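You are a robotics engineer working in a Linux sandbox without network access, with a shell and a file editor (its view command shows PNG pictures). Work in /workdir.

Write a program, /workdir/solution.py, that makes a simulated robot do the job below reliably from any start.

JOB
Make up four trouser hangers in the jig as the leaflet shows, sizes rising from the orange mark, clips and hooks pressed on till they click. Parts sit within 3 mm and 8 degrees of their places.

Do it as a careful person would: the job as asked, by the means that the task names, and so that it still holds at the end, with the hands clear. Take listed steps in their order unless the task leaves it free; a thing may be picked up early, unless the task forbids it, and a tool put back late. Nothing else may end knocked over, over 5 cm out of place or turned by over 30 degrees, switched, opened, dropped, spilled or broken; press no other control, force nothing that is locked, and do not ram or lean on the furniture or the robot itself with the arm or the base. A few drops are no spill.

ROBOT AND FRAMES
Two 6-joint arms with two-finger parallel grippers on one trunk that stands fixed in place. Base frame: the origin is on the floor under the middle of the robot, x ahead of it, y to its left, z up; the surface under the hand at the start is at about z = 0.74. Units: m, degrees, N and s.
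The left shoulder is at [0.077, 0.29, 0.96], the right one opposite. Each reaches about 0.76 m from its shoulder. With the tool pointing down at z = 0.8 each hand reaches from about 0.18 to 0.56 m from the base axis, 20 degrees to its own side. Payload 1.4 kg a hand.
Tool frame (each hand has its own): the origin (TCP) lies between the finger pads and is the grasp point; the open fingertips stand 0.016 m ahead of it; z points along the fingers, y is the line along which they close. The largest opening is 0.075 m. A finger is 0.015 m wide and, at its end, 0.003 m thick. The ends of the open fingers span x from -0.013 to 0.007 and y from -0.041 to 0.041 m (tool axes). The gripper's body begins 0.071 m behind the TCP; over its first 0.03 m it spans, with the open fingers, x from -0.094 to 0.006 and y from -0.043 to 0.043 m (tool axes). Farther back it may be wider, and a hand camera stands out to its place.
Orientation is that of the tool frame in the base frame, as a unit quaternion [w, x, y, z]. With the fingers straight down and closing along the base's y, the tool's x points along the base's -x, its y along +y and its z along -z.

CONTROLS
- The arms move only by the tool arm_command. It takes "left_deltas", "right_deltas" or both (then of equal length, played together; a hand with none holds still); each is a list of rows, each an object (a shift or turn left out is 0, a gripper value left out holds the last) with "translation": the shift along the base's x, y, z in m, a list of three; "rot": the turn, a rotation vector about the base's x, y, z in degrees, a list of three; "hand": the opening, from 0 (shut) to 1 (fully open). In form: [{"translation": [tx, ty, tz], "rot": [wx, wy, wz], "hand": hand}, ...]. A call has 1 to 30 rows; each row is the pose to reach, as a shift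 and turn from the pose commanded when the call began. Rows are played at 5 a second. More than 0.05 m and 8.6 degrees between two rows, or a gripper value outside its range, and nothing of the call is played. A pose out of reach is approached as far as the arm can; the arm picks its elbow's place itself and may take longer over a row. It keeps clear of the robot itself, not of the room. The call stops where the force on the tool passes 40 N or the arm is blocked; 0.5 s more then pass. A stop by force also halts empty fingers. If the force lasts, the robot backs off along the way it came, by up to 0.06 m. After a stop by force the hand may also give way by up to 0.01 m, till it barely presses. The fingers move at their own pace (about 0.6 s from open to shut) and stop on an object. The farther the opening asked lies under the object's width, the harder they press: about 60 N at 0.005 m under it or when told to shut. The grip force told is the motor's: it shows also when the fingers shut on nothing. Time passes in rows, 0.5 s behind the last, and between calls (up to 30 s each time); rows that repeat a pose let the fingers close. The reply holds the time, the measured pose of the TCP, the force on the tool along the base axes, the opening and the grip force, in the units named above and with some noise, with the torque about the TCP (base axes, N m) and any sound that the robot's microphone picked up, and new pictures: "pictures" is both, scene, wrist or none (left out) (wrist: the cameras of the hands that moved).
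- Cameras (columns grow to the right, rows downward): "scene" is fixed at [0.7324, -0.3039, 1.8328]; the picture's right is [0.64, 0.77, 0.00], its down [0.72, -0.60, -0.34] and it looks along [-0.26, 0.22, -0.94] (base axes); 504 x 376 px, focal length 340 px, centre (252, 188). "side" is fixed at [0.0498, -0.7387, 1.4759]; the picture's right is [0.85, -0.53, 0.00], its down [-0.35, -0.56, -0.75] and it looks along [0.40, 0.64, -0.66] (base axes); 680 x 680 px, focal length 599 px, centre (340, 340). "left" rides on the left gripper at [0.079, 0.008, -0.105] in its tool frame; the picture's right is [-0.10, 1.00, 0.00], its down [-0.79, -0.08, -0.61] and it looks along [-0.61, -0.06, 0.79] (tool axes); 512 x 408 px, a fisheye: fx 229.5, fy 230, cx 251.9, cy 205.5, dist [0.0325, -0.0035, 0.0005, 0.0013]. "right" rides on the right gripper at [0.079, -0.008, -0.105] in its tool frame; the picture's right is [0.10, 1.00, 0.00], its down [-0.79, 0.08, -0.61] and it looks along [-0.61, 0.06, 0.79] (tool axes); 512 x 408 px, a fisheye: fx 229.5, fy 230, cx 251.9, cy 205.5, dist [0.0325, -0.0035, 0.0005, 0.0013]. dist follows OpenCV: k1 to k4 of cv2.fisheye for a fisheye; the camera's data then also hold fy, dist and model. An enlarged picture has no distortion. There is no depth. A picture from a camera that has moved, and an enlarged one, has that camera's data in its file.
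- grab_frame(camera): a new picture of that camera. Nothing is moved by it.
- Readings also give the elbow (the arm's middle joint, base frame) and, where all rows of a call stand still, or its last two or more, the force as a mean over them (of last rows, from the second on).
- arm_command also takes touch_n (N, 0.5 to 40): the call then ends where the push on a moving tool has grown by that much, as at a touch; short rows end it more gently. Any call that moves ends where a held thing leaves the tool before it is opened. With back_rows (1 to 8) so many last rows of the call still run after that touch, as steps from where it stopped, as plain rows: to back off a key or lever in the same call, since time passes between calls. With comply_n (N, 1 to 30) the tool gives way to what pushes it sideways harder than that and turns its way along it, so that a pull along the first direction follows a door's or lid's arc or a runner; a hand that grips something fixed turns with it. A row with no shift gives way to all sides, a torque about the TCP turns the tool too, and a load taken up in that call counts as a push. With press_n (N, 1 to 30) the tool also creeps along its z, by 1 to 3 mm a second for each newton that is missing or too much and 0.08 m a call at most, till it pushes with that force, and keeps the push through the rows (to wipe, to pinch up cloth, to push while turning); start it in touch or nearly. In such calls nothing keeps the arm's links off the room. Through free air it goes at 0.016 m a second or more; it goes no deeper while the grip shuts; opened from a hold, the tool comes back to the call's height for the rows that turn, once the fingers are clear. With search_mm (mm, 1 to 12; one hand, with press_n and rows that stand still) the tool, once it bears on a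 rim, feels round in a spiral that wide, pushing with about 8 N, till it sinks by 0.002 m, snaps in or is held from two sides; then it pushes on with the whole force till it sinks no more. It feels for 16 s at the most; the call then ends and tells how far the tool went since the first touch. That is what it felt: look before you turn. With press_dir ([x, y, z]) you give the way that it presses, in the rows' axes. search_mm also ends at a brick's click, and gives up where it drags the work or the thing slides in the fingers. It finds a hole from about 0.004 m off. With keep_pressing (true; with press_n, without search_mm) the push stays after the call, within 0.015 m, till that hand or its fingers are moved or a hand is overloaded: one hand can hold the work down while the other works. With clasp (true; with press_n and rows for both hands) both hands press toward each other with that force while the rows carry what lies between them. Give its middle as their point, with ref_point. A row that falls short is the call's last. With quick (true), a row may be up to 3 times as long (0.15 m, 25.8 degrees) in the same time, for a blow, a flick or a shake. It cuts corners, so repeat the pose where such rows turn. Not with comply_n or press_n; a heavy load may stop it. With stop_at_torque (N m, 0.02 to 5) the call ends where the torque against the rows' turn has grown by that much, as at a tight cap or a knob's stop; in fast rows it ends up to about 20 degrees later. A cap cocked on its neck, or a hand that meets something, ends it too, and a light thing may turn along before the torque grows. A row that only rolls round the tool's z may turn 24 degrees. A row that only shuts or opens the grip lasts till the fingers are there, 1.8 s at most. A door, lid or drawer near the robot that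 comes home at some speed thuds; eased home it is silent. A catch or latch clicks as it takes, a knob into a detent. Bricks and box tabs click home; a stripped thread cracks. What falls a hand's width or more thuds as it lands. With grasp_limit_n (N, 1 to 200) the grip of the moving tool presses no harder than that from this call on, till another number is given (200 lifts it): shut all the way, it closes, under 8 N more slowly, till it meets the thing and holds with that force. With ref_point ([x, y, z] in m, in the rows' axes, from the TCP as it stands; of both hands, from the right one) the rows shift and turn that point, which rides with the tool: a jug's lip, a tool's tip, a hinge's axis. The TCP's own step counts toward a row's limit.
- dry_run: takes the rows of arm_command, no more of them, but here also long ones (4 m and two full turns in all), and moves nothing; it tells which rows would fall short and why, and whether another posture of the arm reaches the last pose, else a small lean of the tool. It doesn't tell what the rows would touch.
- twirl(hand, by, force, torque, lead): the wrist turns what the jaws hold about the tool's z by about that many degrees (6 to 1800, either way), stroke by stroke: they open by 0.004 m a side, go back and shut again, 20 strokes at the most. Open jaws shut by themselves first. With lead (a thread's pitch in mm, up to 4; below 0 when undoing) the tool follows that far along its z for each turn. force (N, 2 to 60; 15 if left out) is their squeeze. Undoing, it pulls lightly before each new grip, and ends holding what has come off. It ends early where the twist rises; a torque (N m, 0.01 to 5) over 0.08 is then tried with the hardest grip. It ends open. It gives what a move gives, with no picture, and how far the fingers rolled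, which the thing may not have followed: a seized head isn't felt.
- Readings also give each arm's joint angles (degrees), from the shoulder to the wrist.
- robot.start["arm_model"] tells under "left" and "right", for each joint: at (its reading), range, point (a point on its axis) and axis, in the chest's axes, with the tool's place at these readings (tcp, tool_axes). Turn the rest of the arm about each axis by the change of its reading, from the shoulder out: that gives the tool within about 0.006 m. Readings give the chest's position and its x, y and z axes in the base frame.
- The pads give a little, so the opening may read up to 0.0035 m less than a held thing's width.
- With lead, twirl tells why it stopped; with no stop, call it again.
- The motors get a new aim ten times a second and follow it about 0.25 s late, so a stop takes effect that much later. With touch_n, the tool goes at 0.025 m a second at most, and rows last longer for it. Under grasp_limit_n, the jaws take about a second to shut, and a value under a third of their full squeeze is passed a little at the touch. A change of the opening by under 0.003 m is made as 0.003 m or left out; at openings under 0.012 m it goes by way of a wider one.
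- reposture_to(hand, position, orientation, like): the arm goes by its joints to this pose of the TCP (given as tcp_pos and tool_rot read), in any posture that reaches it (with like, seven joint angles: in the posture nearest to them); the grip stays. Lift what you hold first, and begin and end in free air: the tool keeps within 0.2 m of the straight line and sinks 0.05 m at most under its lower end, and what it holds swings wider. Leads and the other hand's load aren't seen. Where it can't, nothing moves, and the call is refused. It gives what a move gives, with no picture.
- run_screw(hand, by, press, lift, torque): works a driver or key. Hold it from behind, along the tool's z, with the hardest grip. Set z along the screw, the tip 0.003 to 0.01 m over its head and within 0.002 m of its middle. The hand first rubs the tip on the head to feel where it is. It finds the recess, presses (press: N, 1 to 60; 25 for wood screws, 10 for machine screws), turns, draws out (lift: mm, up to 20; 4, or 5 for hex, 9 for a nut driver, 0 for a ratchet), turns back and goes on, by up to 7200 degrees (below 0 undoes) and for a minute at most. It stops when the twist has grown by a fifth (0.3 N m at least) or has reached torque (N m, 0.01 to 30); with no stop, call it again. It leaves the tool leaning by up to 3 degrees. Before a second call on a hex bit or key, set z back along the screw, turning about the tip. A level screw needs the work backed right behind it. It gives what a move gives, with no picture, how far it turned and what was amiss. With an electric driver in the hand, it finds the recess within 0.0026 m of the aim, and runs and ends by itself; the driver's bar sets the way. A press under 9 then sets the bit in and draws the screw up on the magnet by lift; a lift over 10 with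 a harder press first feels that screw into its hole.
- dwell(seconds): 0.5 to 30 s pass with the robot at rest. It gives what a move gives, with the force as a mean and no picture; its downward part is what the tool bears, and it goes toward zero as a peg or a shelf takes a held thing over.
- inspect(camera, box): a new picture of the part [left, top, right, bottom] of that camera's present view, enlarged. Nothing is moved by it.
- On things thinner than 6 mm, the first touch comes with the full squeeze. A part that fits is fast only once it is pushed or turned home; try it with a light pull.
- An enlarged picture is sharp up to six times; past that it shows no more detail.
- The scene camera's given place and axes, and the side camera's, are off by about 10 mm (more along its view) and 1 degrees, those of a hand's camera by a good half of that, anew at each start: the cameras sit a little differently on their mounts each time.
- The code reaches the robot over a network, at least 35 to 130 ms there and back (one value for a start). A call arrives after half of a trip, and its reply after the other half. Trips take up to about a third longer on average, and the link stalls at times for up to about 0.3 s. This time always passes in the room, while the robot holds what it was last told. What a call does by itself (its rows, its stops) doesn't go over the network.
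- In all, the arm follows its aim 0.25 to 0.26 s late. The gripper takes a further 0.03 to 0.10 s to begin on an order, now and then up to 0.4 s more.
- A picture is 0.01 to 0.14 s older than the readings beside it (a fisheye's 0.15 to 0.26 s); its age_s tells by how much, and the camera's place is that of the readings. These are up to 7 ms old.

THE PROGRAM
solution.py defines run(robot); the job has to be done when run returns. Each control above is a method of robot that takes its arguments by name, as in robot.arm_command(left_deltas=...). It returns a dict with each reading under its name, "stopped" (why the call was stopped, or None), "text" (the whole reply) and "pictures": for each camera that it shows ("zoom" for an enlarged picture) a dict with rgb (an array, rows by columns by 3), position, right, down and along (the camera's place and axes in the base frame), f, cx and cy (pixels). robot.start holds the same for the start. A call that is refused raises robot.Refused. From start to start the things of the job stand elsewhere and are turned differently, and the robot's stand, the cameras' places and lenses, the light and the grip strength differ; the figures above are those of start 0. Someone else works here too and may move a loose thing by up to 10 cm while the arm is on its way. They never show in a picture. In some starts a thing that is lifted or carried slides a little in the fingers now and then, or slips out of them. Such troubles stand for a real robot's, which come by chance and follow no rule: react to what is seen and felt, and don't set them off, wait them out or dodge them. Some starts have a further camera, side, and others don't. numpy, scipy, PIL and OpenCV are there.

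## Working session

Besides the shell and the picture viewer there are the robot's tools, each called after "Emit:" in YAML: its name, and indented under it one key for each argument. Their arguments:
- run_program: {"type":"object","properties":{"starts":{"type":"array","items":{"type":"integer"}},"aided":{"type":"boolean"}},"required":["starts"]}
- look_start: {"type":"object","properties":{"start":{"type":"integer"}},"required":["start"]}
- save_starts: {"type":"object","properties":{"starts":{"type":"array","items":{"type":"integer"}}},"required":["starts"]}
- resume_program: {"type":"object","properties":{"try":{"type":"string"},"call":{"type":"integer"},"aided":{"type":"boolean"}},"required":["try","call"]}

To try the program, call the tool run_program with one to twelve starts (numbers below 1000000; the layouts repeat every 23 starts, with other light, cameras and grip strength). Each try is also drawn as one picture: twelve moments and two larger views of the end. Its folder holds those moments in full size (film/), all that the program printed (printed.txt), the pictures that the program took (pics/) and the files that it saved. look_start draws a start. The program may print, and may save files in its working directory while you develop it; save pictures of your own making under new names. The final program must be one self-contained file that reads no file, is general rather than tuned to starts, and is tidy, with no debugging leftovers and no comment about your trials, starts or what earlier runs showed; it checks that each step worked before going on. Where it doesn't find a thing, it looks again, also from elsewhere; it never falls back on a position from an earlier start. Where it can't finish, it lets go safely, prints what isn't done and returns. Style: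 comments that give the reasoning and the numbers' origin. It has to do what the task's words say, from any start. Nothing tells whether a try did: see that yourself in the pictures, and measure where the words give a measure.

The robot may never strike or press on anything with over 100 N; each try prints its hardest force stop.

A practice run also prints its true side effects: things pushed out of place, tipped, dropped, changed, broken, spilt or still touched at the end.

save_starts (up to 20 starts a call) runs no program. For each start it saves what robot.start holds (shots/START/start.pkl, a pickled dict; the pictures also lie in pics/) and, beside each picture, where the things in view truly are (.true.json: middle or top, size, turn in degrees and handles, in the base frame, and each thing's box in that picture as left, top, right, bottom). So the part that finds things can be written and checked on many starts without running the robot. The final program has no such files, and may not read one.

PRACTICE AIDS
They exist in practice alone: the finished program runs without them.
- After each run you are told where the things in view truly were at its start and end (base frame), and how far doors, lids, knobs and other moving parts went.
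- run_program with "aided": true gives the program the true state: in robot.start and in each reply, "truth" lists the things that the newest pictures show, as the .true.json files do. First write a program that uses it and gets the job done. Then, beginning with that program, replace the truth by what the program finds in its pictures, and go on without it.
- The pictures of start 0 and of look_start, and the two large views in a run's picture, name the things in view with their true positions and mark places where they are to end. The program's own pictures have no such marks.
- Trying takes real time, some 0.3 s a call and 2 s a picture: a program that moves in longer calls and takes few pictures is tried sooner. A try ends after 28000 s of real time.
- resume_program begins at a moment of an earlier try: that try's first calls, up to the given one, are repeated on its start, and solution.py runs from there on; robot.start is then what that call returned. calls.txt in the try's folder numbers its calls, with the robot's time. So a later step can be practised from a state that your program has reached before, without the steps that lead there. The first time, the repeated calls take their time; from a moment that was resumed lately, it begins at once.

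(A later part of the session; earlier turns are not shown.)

Emit:
run_program:
  starts: [8,11,12,14]

```text
start 8: the program ran to its end; ended at 116 s after 58 calls; force stops 0; side effects: none; picture: runs/020_start8/film.png
truly, at the start (base frame, m): hanger bar middle [0.335, 0.355, 0.768], turned -90.0 degrees; yellow size marker middle [0.27, -0.334, 0.75], turned -78.0 degrees; hanger bar middle [0.3, 0.346, 0.768], turned 91.0 degrees; green size marker middle [0.539, -0.375, 0.753], turned -131.0 degrees; hanger bar middle [0.439, 0.355, 0.768], turned -90.0 degrees; blue size marker middle [0.502, -0.153, 0.757], turned -179.0 degrees; hanger bar middle [0.525, 0.376, 0.768], turned -95.0 degrees; red size marker middle [0.609, -0.315, 0.757], turned -158.0 degrees; trouser clip middle [0.325, 0.165, 0.758], turned 60.0 degrees; trouser clip middle [0.501, -0.092, 0.758], turned 130.0 degrees; swivel hook middle [0.638, 0.35, 0.75], turned -106.0 degrees; trouser clip middle [0.445, -0.245, 0.758], turned 5.0 degrees; trouser clip middle [0.288, -0.035, 0.757], turned -94.0 degrees; swivel hook middle [0.61, 0.266, 0.755], turned 0.0 degrees; trouser clip middle [0.522, -0.296, 0.758], turned -82.0 degrees; trouser clip middle [0.611, -0.148, 0.758], turned 178.0 degrees
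truly, at the end (base frame, m): hanger bar middle [0.335, 0.355, 0.768], turned -90.0 degrees; yellow size marker middle [0.27, -0.334, 0.75], turned -78.0 degrees; hanger bar middle [0.3, 0.346, 0.768], turned 91.0 degrees; green size marker middle [0.539, -0.375, 0.753], turned -131.0 degrees; hanger bar middle [0.439, 0.355, 0.768], turned -90.0 degrees; blue size marker middle [0.502, -0.153, 0.757], turned -179.0 degrees; hanger bar middle [0.525, 0.376, 0.768], turned -95.0 degrees; red size marker middle [0.609, -0.315, 0.757], turned -158.0 degrees; trouser clip middle [0.325, 0.165, 0.758], turned 60.0 degrees; trouser clip middle [0.501, -0.092, 0.758], turned 130.0 degrees; swivel hook middle [0.638, 0.35, 0.75], turned -106.0 degrees; trouser clip middle [0.445, -0.245, 0.758], turned 5.0 degrees; trouser clip middle [0.288, -0.035, 0.757], turned -94.0 degrees; swivel hook middle [0.61, 0.266, 0.755], turned 0.0 degrees; trouser clip middle [0.522, -0.296, 0.758], turned -82.0 degrees; trouser clip middle [0.611, -0.148, 0.758], turned 178.0 degrees
CRASH

start 11: the program ran to its end; ended at 108 s after 59 calls; force stops 0; side effects: none; picture: runs/020_start11/film.png
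truly, at the start (base frame, m): hanger bar middle [0.285, 0.305, 0.768], turned -90.0 degrees; yellow size marker middle [0.437, -0.391, 0.757], turned 5.0 degrees; hanger bar middle [0.337, 0.305, 0.768], turned -90.0 degrees; green size marker middle [0.576, -0.042, 0.757], turned -105.0 degrees; hanger bar middle [0.389, 0.305, 0.768], turned -90.0 degrees; blue size marker middle [0.341, -0.282, 0.757], turned 177.0 degrees; hanger bar middle [0.441, 0.305, 0.768], turned -90.0 degrees; red size marker middle [0.529, -0.217, 0.757], turned -122.0 degrees; trouser clip middle [0.28, -0.045, 0.758], turned -144.0 degrees; trouser clip middle [0.272, -0.149, 0.758], turned 88.0 degrees; swivel hook middle [0.575, 0.269, 0.751], turned -148.0 degrees; trouser clip middle [0.262, -0.289, 0.758], turned -179.0 degrees; trouser clip middle [0.415, -0.161, 0.758], turned -165.0 degrees; swivel hook middle [0.229, 0.288, 0.749], turned 133.0 degrees; trouser clip middle [0.404, -0.273, 0.758], turned 121.0 degrees; trouser clip middle [0.527, -0.382, 0.758], turned 106.0 degrees
truly, at the end (base frame, m): hanger bar middle [0.285, 0.305, 0.768], turned -90.0 degrees; yellow size marker middle [0.437, -0.391, 0.757], turned 5.0 degrees; hanger bar middle [0.337, 0.305, 0.768], turned -90.0 degrees; green size marker middle [0.576, -0.042, 0.757], turned -105.0 degrees; hanger bar middle [0.389, 0.305, 0.768], turned -90.0 degrees; blue size marker middle [0.341, -0.282, 0.757], turned 177.0 degrees; hanger bar middle [0.441, 0.305, 0.768], turned -90.0 degrees; red size marker middle [0.529, -0.217, 0.757], turned -122.0 degrees; trouser clip middle [0.28, -0.045, 0.758], turned -144.0 degrees; trouser clip middle [0.272, -0.149, 0.758], turned 88.0 degrees; swivel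 hook middle [0.575, 0.269, 0.751], turned -148.0 degrees; trouser clip middle [0.262, -0.289, 0.758], turned -179.0 degrees; trouser clip middle [0.415, -0.161, 0.758], turned -165.0 degrees; swivel hook middle [0.229, 0.288, 0.749], turned 133.0 degrees; trouser clip middle [0.404, -0.273, 0.758], turned 121.0 degrees; trouser clip middle [0.527, -0.382, 0.758], turned 106.0 degrees
CRASH

start 12: the program ran to its end; ended at 117 s after 59 calls; force stops 0; side effects: none; picture: runs/020_start12/film.png
truly, at the start (base frame, m): hanger bar middle [0.335, 0.355, 0.768], turned -90.0 degrees; yellow size marker middle [0.609, -0.341, 0.757], turned -119.0 degrees; hanger bar middle [0.387, 0.355, 0.768], turned -90.0 degrees; green size marker middle [0.361, -0.1, 0.757], turned 106.0 degrees; hanger bar middle [0.439, 0.355, 0.768], turned -90.0 degrees; blue size marker middle [0.566, -0.341, 0.757], turned -169.0 degrees; hanger bar middle [0.64, 0.234, 0.759], turned -90.0 degrees; red size marker middle [0.46, -0.239, 0.757], turned 108.0 degrees; trouser clip middle [0.286, -0.121, 0.756], turned -73.0 degrees; trouser clip middle [0.407, -0.361, 0.758], turned -93.0 degrees; swivel hook middle [0.565, 0.24, 0.755], turned -95.0 degrees; trouser clip middle [0.622, -0.096, 0.758], turned 175.0 degrees; trouser clip middle [0.379, -0.246, 0.758], turned 85.0 degrees; swivel hook middle [0.581, 0.464, 0.755], turned -32.0 degrees; trouser clip middle [0.574, -0.194, 0.758], turned -20.0 degrees; trouser clip middle [0.48, -0.348, 0.758], turned 143.0 degrees
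truly, at the end (base frame, m): hanger bar middle [0.335, 0.355, 0.768], turned -90.0 degrees; yellow size marker middle [0.609, -0.341, 0.757], turned -119.0 degrees; hanger bar middle [0.387, 0.355, 0.768], turned -90.0 degrees; green size marker middle [0.361, -0.1, 0.757], turned 106.0 degrees; hanger bar middle [0.439, 0.355, 0.768], turned -90.0 degrees; blue size marker middle [0.566, -0.341, 0.757], turned -169.0 degrees; hanger bar middle [0.64, 0.234, 0.759], turned -90.0 degrees; red size marker middle [0.46, -0.239, 0.757], turned 108.0 degrees; trouser clip middle [0.286, -0.121, 0.756], turned -73.0 degrees; trouser clip middle [0.407, -0.361, 0.758], turned -93.0 degrees; swivel hook middle [0.565, 0.24, 0.755], turned -95.0 degrees; trouser clip middle [0.622, -0.096, 0.758], turned 175.0 degrees; trouser clip middle [0.379, -0.246, 0.758], turned 85.0 degrees; swivel hook middle [0.581, 0.464, 0.755], turned -32.0 degrees; trouser clip middle [0.574, -0.194, 0.758], turned -20.0 degrees; trouser clip middle [0.48, -0.348, 0.758], turned 143.0 degrees
CRASH

start 14: the program ran to its end; ended at 119 s after 58 calls; force stops 0; side effects: none; picture: runs/020_start14/film.png
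truly, at the start (base frame, m): hanger bar middle [0.295, 0.236, 0.768], turned 92.0 degrees; yellow size marker middle [0.5, -0.293, 0.757], turned -53.0 degrees; hanger bar middle [0.387, 0.305, 0.768], turned -90.0 degrees; green size marker middle [0.476, -0.244, 0.757], turned -45.0 degrees; hanger bar middle [0.439, 0.305, 0.768], turned -90.0 degrees; blue size marker middle [0.387, -0.233, 0.757], turned -32.0 degrees; hanger bar middle [0.491, 0.305, 0.768], turned -90.0 degrees; red size marker middle [0.402, -0.179, 0.757], turned 52.0 degrees; trouser clip middle [0.62, -0.243, 0.758], turned -80.0 degrees; trouser clip middle [0.316, -0.065, 0.758], turned 27.0 degrees; swivel hook middle [0.568, 0.429, 0.754], turned -127.0 degrees; trouser clip middle [0.618, -0.174, 0.758], turned -10.0 degrees; trouser clip middle [0.596, -0.369, 0.758], turned -91.0 degrees; swivel hook middle [0.581, 0.371, 0.755], turned -60.0 degrees; trouser clip middle [0.513, -0.175, 0.758], turned -47.0 degrees; trouser clip middle [0.275, -0.118, 0.754], turned 41.0 degrees
truly, at the end (base frame, m): hanger bar middle [0.295, 0.236, 0.768], turned 92.0 degrees; yellow size marker middle [0.5, -0.293, 0.757], turned -53.0 degrees; hanger bar middle [0.387, 0.305, 0.768], turned -90.0 degrees; green size marker middle [0.476, -0.244, 0.757], turned -45.0 degrees; hanger bar middle [0.439, 0.305, 0.768], turned -90.0 degrees; blue size marker middle [0.387, -0.233, 0.757], turned -32.0 degrees; hanger bar middle [0.491, 0.305, 0.768], turned -90.0 degrees; red size marker middle [0.402, -0.179, 0.757], turned 52.0 degrees; trouser clip middle [0.62, -0.243, 0.758], turned -80.0 degrees; trouser clip middle [0.316, -0.065, 0.758], turned 27.0 degrees; swivel hook middle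 [0.568, 0.429, 0.754], turned -127.0 degrees; trouser clip middle [0.618, -0.174, 0.758], turned -10.0 degrees; trouser clip middle [0.596, -0.369, 0.758], turned -91.0 degrees; swivel hook middle [0.581, 0.371, 0.755], turned -60.0 degrees; trouser clip middle [0.513, -0.175, 0.758], turned -47.0 degrees; trouser clip middle [0.275, -0.118, 0.754], turned 41.0 degrees
CRASH
```

```bash
cd /workdir && tail -n 30 runs/020_start11/out.txt | cut -c1-400; wc -l src/*.py exp/dbg.py
```

```text
c2 p1 mount left 0.46 [-1.5 -0.4 5 0.2 0.3 -0.4]
c4 p1 mount left 0.5 [-1.2 -0.1 5.1 0.2 0.3 -0.2]
c6 p1 mount left 0.56 [-0.9 -0.1 4.7 0.2 0.3 -0.3]
c8 p1 mount right 0.47 [-4.7 2.5 -0.5 -0.3 0.2 0]
c10 p1 mount right 0.57 [-5.3 2.1 -0.8 -0.4 0.4 -0.1]
c12 p1 mount right 0.61 [-5.5 2 -0.3 -0.4 0.5 -0.1]
c27 p1 fixture 0.59 [-4.3 -5.2 29.7 0.8 -0.9 -0.4]
c27 p1 fixture 0.59 [-4.3 -5.2 29.7 0.8 -0.9 -0.4]
c27 p1 survey ba73 ba73 ba73 ba69 cl66 cl66 cl61 cl60 cl60 cl59 cl59 cl50 ye74 gr64 bl58 re67 ho60 ho57 ho52 ho47
c29 p2 jig left 0.61 [34 18.9 -0.1 0.2 1.5 0.1] 4
c32 p3 jig left 0.62 [-7 2 -11.2 -0.3 -0.1 -0.2] 10
c34 p4 jig left 0.7 [-3.5 0.7 -1.4 -0.2 -0.1 -0.1] 3
c36 p5 jig left 0.63 [1.4 0.3 -0.8 -0.3 -0.3 -0] 3
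c38 p6 jig left 0.67 [0.8 -0.9 -0.1 -0.2 0.1 -0.1] 1
c40 p7 jig left 0.53 [-0.4 0.1 1 -0.1 0 0.2] 1
c43 p8 jig right 0.53 [10.6 -16.1 -6.8 -1.9 6.8 -0.7] 6
c46 p9 jig right 0.53 [4.5 1.7 -3.1 -0.6 1 0.2] 3
c48 p10 jig right 0.57 [0.2 1.4 -1.8 0.3 -0 0] 2
c50 p11 jig right 0.66 [-2.4 -0 0.3 -0.2 -0.2 0] 2
c52 p12 jig right 0.65 [0.1 0.2 -0.2 0.2 -0 0] 1
c54 p13 jig right 0.48 [0.1 1.3 0.3 -0 0.1 0.2] 1
c57 p14 examine hook [60 60] [-0.2 -0.4 -0.9] at [75.5 157.2 5.3] [1 0 -0.1]
c57 p15 === bar 4
c59 p15 examine bar [83 83] [-0.4 0.1 0.5] at [-41.5 290.4 10.7] [0 -0 1]
c59 p16 CRASH Traceback (most recent call last): File "solution.py" line 2095 in run try: main(robot) ~~~~^^^^^^^ File "solution.py" line 2052 in run job.make_up() ~~~~~~~~~~~^^ File "solution.py" line 2036 in make_up self.fill(seat) ~~~~~~~~~^^^^^^ File "solution.py" line 1914 in fill self.advance(seat) ~~~~~~~~~~~~^^^^^^ File "solution.py" line 1929 in advance self.take_up(min(choice key=lambda 
c59 p16 END real 100 s cpu 20 s
   204 src/arm.py
   290 src/cell.py
   255 src/fit.py
   138 src/job.py
   153 src/kin.py
   264 src/main.py
    76 src/parts.py
   273 src/plan.py
   143 src/route.py
   262 src/survey.py
    40 exp/dbg.py
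  2098 total
```

```bash
cd /workdir && grep CRASH runs/020_start11/out.txt | cut -c380-1500; cat src/main.py exp/dbg.py build.sh
```

```text
in(choice key=lambda p: self.pick_cost(p self.space(p)) + 2 * p.troubles) seat) ~~~~~~~~~~~~^^^^^^^^^^^^^^^^^^^^^^^^^^^^^^^^^^^^^^^^^^^^^^^^^^^^^^^^^^^^^^^^^^^^^^^^^^^^^^^^^^^^ File "solution.py" line 1868 in take_up say('route' step.what round(step.cost 1) desc(step.grasp)) #D ^^^^ NameError: name 'desc' is not defined

# ---------------------------------------------------------------- the job
class Entry:
    """How a kind of part goes into its seat.

    At `mouth` mm above the seat it would strike a rim if it were off, and at `drop` mm the hand stops lowering it.
    `doubt` is how far off the aim may be and `catch` how much the fit forgives: across and along the bar (mm),
    and about the upright (degrees).
    """

    def __init__(self, mouth, drop, doubt, catch):
        self.mouth, self.drop = mouth / 1000, drop / 1000
        self.doubt, self.catch = (np.array(v) * [0.001, 0.001, DEG] for v in (doubt, catch))


BARS.entry = Entry(12, 0, (1.2, 1.5, 1.2), (2, 2, 1))
# The fingers would stand on the bar's bumps, so a clip slides the last 10 mm by itself.
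CLIPS.entry = Entry(41, 10, (2.2, 0, 0), (1.8, 9, 9))
HOOKS.entry = Entry(14, 1.5, (1.3, 1.3, 0), (0.9, 0.9, 90))
for each in MARKERS:
    each.entry = Entry(17, 2.5, (1.3, 1.3, 0), (1, 1, 90))


class Seat:
    """A place in the jig (mm in its frame), and the part that has been fitted there."""

    def __init__(self, name, kind, jig, place, bar=None):
        self.name, self.kind, self.bar, self.part = name, kind, bar, None
        self.T = jig @ pose(None, np.array(place) / 1000)

    def offset(self, part):
        """How far a part's middle is from its place (m), and by what angle it is turned."""
        T = nearest(self.T @ self.kind.twins, part.T)
        turn = pose_error(part.T, T)[3:] * [1, 1, self.kind not in MARKERS]
        return np.linalg.norm(part.centre() - apply(T, self.kind.centre)), np.linalg.norm(turn)


def seats_of(jig):
    """All seats in the leaflet's order. Within a step the far hanger comes first, as the hands lean toward the robot.

    The orange mark is at the jig's near edge; the sizes are yellow 2Y, green 4Y, blue 6Y and red 8Y.
    """
    slots = {4: 90, 3: 30, 2: -30, 1: -90}
    bars = {n: Seat(f'bar {n}', BARS, jig, (x, 0, 40)) for n, x in slots.items()}
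    return [*bars.values(),
            *(Seat(f'{side} clip {n}', CLIPS, jig, (x, y, 17.5), bars[n]) for side, y in (('left', 75), ('right', -75)) for n, x in slots.items()),
            *(Seat(MARKERS[n - 1].name, MARKERS[n - 1], jig, (x, 0, 61), bars[n]) for n, x in slots.items()),
            *(Seat(f'hook {n}', HOOKS, jig, (x, 0, 64), bars[n]) for n, x in slots.items())]


class Job(Handler):
    def __init__(self, robot):
        super().__init__(robot)
        self.seats = []

    def loose(self):
        return [p for p in self.parts if all(p is not seat.part for seat in self.seats)]

    def route(self, part, seat):
        return Route(self.arms, part.kind, shifted(seat.T, part.kind.entry.drop * UP), self.space(part), self.failed, self.dice)

    def pick_cost(self, part, space):
        return min((g.cost for arm in self.arms for g in best(grasps(arm, part.kind, part.T, space), 4)), default=20)

    def take_up(self, part, seat, must_lay=False):
        """Look at a part and pick it up so that it can go on to its seat."""
        part.troubles += 1
        if not self.examine(part):
            raise Lost(part, 'is not where it was')
        step = self.route(part, seat).first_grasp(part.T, must_lay=must_lay)
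        dump(self, part, seat)  #D
        if not step.what:
            raise Trouble(f'no hand can take a {part.kind.name} as it lies')
        say('route', step.what, round(step.cost, 1), desc(step.grasp))  #D
        self.pick(part, step.grasp)
        part.troubles -= 1
        return step.grasp.arm

    def bring_out(self):
        """Move parts out from behind the jig that could not be reached over the hangers later."""
        for part in self.loose():
            own = [seat for seat in self.seats if seat.kind is part.kind]
            later = Space(self.jig, [Part(seat.kind, seat.T) for seat in self.seats[:self.seats.index(own[-1])]], part)
            cost = self.pick_cost(part, later)
            if cost > 4 and (cost == 20 or self.pick_cost(part, Space(self.jig, [], part)) < cost - 1.5):
                say('=== bring out', part.kind.name, round(cost, 1))  #D
                for _ in range(3):
                    try:
                        arm = self.holder() or self.take_up(part, own[0], must_lay=True)
                        self.put_aside(arm, own[0])
                        break
                    except Trouble as trouble:
                        self.cope(trouble)
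                        if part not in self.parts:
                            break

    def put_aside(self, arm, seat):
        step = self.route(arm.load, seat).by_table(arm.held)
        if not step.what:
            raise Trouble('there is no free spot to lay a part on')
        self.lay_down(arm, step)

    def holder(self):
        return next((arm for arm in self.arms if arm.load), None)

    def cope(self, trouble):
        for _ in range(3):
            say('TROUBLE', trouble, tag=2)  #D
            try:
                return self.recover(trouble)
            except Trouble as more:
                trouble = more

    def fill(self, seat):
        """Take step after step, each from what is seen and felt then, until the seat has its part."""
        say('===', seat.name)  #D
        self.failed.clear()
        for _ in range(25):
            try:
                self.advance(seat)
            except Trouble as trouble:
                self.cope(trouble)
            if seat.part:
                return
        raise Trouble(f'the {seat.name} could not be fitted')

    def advance(self, seat):
        arm = self.holder()
        if not arm:
            if not any(p.kind is seat.kind for p in self.loose()):
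                self.search()
            choice = [p for p in self.loose() if p.kind is seat.kind]
            if not choice:
                raise Trouble(f'no {seat.kind.name} is to be found')
            self.take_up(min(choice, key=lambda p: self.pick_cost(p, self.space(p)) + 2 * p.troubles), seat)
        elif arm.load.kind is not seat.kind:
            self.put_aside(arm, next(s for s in self.seats if s.kind is arm.load.kind))
        else:
            step = self.route(arm.load, seat).next_step(arm.held)
            say('step', step.what, round(step.cost, 1), step.what and desc(step.grasp))  #D
            if step.what == 'fit':
                self.fit(arm, seat, step.grasp)
            elif step.what == 'pass':
                self.hand_over(arm, step)
            elif step.what == 'lay':
                self.lay_down(arm, step)
            else:
                raise Trouble('a held part can neither be fitted nor laid down')

    def aim(self, arm, seat):
        """The tool pose that would put the held part in its seat, from pictures taken just above it."""
        part = self.carried(arm)
        view = self.sight_jig(arm)
        # What the calibration leaves over, in this posture, is made up for by moving the goal.
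        here = arm.camera() @ inv(view.T) if view else np.eye(4)
        self.check_grip(arm, 1, 0.7 if part.kind is BARS else 1.5)
        mouth = apply(seat.T, part.kind.entry.mouth * UP)
        if seat.bar:
            bar = Part(BARS, here @ seat.bar.T)
            bar.doubt((0.5, 0.8, 0.4), (0.1, 0.5, 0.15))
            view = arm.look(mouth + [[0, -0.035, -0.015], [0, 0.035, -0.015], [0, 0, 0.005]], 0.012)
            view.screens += self.screens(arm, seat.bar.part)
            refit(view, bar)
            here = bar.T @ inv(seat.bar.T)
        return nearest(shifted(seat.T, apply(here, mouth) - mouth) @ part.kind.twins @ arm.held.grip, arm.tool())

    def thread(self, arm, T):
        """Lower the held part toward the tool pose T. Where it stands on a rim, lift it and try the likeliest spot left."""
        entry, goal = arm.load.kind.entry, T @ inv(arm.held.grip)
        spots = np.vstack([np.zeros(3), self.dice.normal(size=(400, 3)) * 1.3])
        chances = np.exp(-0.5 * (spots ** 2) @ (entry.doubt > 0))
        spots *= entry.doubt

        def off():
            return pose_error(self.carried(arm).T, goal)

        for _ in range(12):
            x, y, yaw = spots[np.argmax(chances)]
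            aimed = nudged(goal, np.array([x, y, 0, 0, 0, yaw])) @ arm.held.grip
            above = shifted(aimed, (entry.mouth + 0.004) * UP)
            arm.line(above)
            arm.settle(above, entry.catch[0] / 2, 5)
            arm.line(shifted(aimed, entry.mouth * UP))
            tried = off()[[0, 1, 5]]
            arm.line(shifted(aimed, (entry.mouth - 0.008) * UP))
            say('hop', np.array([x * 1000, y * 1000, yaw / DEG]), tried * [1000, 1000, 57], round(1000 * (off()[2] - entry.mouth), 1), arm.get('wrist_force'))  #D
            # On a rim the arm's give lets the reading sink by 2 mm, with some 5 N.
            if off()[2] < entry.mouth - 0.0045:
                arm.line(shifted(aimed, entry.drop * UP))
                say('down', off() * U, arm.get('wrist_force'))  #D
                if off()[2] < entry.drop + 0.004:
                    return
            arm.line(above)
            chances *= 1 - 0.9 * np.exp(-0.5 * (((spots - tried) / entry.catch) ** 2).sum(1))
        raise Trouble(f'a {arm.load.kind.name} does not go in')

    def fit(self, arm, seat, grasp):
        part, entry, clicks = arm.load, seat.kind.entry, self.link.clicks
        self.travel(arm, arm.joints_for(shifted(grasp.T, (entry.mouth - entry.drop + 0.012) * UP)))
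        self.thread(arm, self.aim(arm, seat))
        if part.kind is HOOKS and self.link.clicks == clicks:
            arm.press(apply(inv(arm.held.grip), (0, 0, 0.014)))
        self.let_go(arm, grasp.opening)
        part.T = nearest(seat.T @ part.kind.twins, part.T)
        part.doubt((1.2, 1.5, 1.5), (0.7, 1, 0.5) if part.kind is BARS else (2, 2, 4))
        seen = self.watch(arm, part)
        distance, angle = seat.offset(part)
        say('seated', seen, round(distance * 1000, 1), round(angle / DEG, 1), self.link.clicks - clicks)  #D
        if self.link.clicks == clicks:
            if not seen:
                raise Lost(part, 'is not in its seat')
            if distance > 0.0045 or angle > 7 * DEG:
                raise Trouble(f'the {seat.name} is not well seated')
            if part.kind is CLIPS:
                self.press_clip(arm, seat)
            if part.kind in (CLIPS, HOOKS) and self.link.clicks == clicks:
                raise Trouble(f'the {seat.name} has not clicked')
        seat.part, part.T = part, seat.T

    def press_clip(self, arm, seat):
        """Push a clip home with the shut fingertips, which wedge between its two tabs."""
        tip, others = np.array([0.001, 0, 0.016]), Space(self.jig, [s.part for s in self.seats if s.part])
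        tools = np.concatenate([pose(rz(yaw * DEG) @ DOWN, apply(seat.T, (0, 0, 0.053))) @ LEANS for yaw in range(-60, 61, 15)]) @ pose(None, -tip)
        costs = awkwardness(arm, tools, 0) + 0.5 * np.abs(tools[:, 0, 1]) + 0.3 * np.linalg.norm(tools - arm.tool(), axis=(1, 2))
        T = next((tools[k] for k in np.argsort(costs) if np.isfinite(costs[k]) and others.room(tools[k], 0) > 0), None)
        if T is None:
            raise Trouble('there is no room to press a clip')
        touching = next(up for up in np.arange(0.015, -0.02, -0.0005)
                        if CLIPS.tree.query(hand_points(inv(seat.T) @ shifted(T, up * UP), 0))[0].min() < 0.0012)
        self.travel(arm, arm.joints_for(shifted(T, (touching + 0.018) * UP)), 0)
        arm.settle(shifted(T, (touching + 0.006) * UP), 0.001)
        arm.line(shifted(T, (touching - 0.001) * UP))
        say('poke', round(touching * 1000, 1), desc(Grasp(arm, CLIPS.holds[0], T, 0, 0, 0)), arm.get('wrist_force'))  #D
        arm.press(tip)
        arm.line(shifted(T, (touching + 0.025) * UP))

    def make_up(self):
        self.get_ready()
        self.seats = seats_of(self.jig)
        self.bring_out()
        for seat in self.seats:
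            self.fill(seat)

    def leave(self):
        """Lay down what is still held and draw both hands back."""
        for arm in self.arms:
            try:
                if arm.load:
                    self.put_aside(arm, next(s for s in self.seats if s.kind is arm.load.kind))
                self.stand_by(arm)
            except Trouble as trouble:
                print(f'The {arm.side} hand is not clear: {trouble}.')


def run(robot):
    job = Job(robot)
    try:
        job.make_up()
        print('Four hangers are made up.')
    except Trouble as trouble:
        missing = ', '.join(seat.name for seat in job.seats if not seat.part) or 'all of the job'
        print(f'Stopped, as {trouble}. Not done: {missing}.')
    job.leave()
    final_look(job)  #D


import pickle, time, traceback, sys
NP=[0]; CALLS=[0]; T00=time.time(); KEEP=[]
np.set_printoptions(precision=1,suppress=True,linewidth=170,legacy='1.25')
U=np.array([1000,1000,1000,57.3,57.3,57.3])
def who():
    f=sys._getframe(2); n=[]
    while f and len(n)<2:
        if f.f_code.co_name not in('refit','watch'): n.append(f.f_code.co_name)
        f=f.f_back
    return {'check_grip':'held','pick':'pre','hand_over':'offer','aim':'target','fit':'after'}.get(n[0],n[0])
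def say(*a,tag=0):
    if tag==1: a=(who(),)+a[1:]
    if tag==2: a=a+('<'.join(f.name for f in traceback.extract_tb(a[1].__traceback__)[::-1]),)
    with open('out.txt','a') as f: f.write(f'c{CALLS[0]} p{NP[0]+1} '+' '.join(' '.join(str(x) for x in a).split()).replace('[ ','[').replace(' ]',']').replace('. ',' ').replace('.]',']').replace(', ',' ')+'\n')
_call=Link.call
def _logged(s,name,**k):
    r=_call(s,name,**k); CALLS[0]+=1
    extra=[t for t in r['text'].split('\n') if t and not t.startswith(('left_','right_','chest','time','left joints','right joints')) and 'times; it' not in t]
    if extra and name not in('grab_frame','dry_run'): say('  !',str(extra)[:200])
    return r
Link.call=_logged
def shot(v,things,name):
    NP[0]+=1; name=name or who()
    names={id(v):k for k,v in dict(JIG=JIG,BAR=BAR,CLIP=CLIP,MARKER=MARKER,HOOK=HOOK,F0=FINGERS[0],F1=FINGERS[1],PALM=PALM).items()}
    pack=lambda t:(names.get(id(t.shape)),getattr(getattr(t,'kind',None),'name',None),t.T.copy(),t.cov.copy(),getattr(t,'prior',None))
    pickle.dump(dict(name=name,call=CALLS[0],jpg=cv2.imencode('.jpg',v.raw.clip(0,255).astype(np.uint8),[1,97,cv2.IMWRITE_JPEG_SAMPLING_FACTOR,cv2.IMWRITE_JPEG_SAMPLING_FACTOR_444])[1],T=v.T,f=v.f,centre=v.centre,things=[pack(t) for t in things],screens=[pack(t) for t in v.screens if t not in things],balance=getattr(v,'balance',None)),open(f'v{NP[0]:03d}.pkl','wb'))
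def dump(job,part,seat):
    pickle.dump(dict(jig=job.jig,parts=[(p.kind.name,p.T) for p in job.parts],part=job.parts.index(part),seat=seat.T,errors=[a.errors for a in job.arms],
        held=[a.load and (part.kind.holds.index(a.held.hold),a.held.grip) for a in job.arms],q=[a.reading()[0] for a in job.arms]),open(f'd{CALLS[0]:04d}.pkl','wb'))
def final_look(job):
    p=job.link.enlarge('scene',job.scene,apply(job.jig,box((-.115,.115),(-.13,.13),(0,.15))),.01)
    shot(View(p,job.scene),[],'end')
if 'run' in globals(): main=run
def run(robot):
    try: main(robot)
    except Exception: say('CRASH',traceback.format_exc()); print('CRASH')
    pickle.dump(KEEP,open('keep.pkl','wb'))
    say('END real %d s cpu %d s'%(time.time()-T00,time.process_time()))
#!/bin/bash
cd /workdir; F=$(ls src/{kin,fit,parts,arm,survey,plan,route,cell,job,main}.py 2>/dev/null >/dev/null; for n in kin fit parts arm survey plan route cell job main; do [ -f src/$n.py ] && echo src/$n.py; done)
if [ "$1" = final ]; then cat $F | grep -v '#D$' > solution.py; else cat $F exp/dbg.py $1 > solution.py; fi
python3 -c "import ast;ast.parse(open('solution.py').read())"
```

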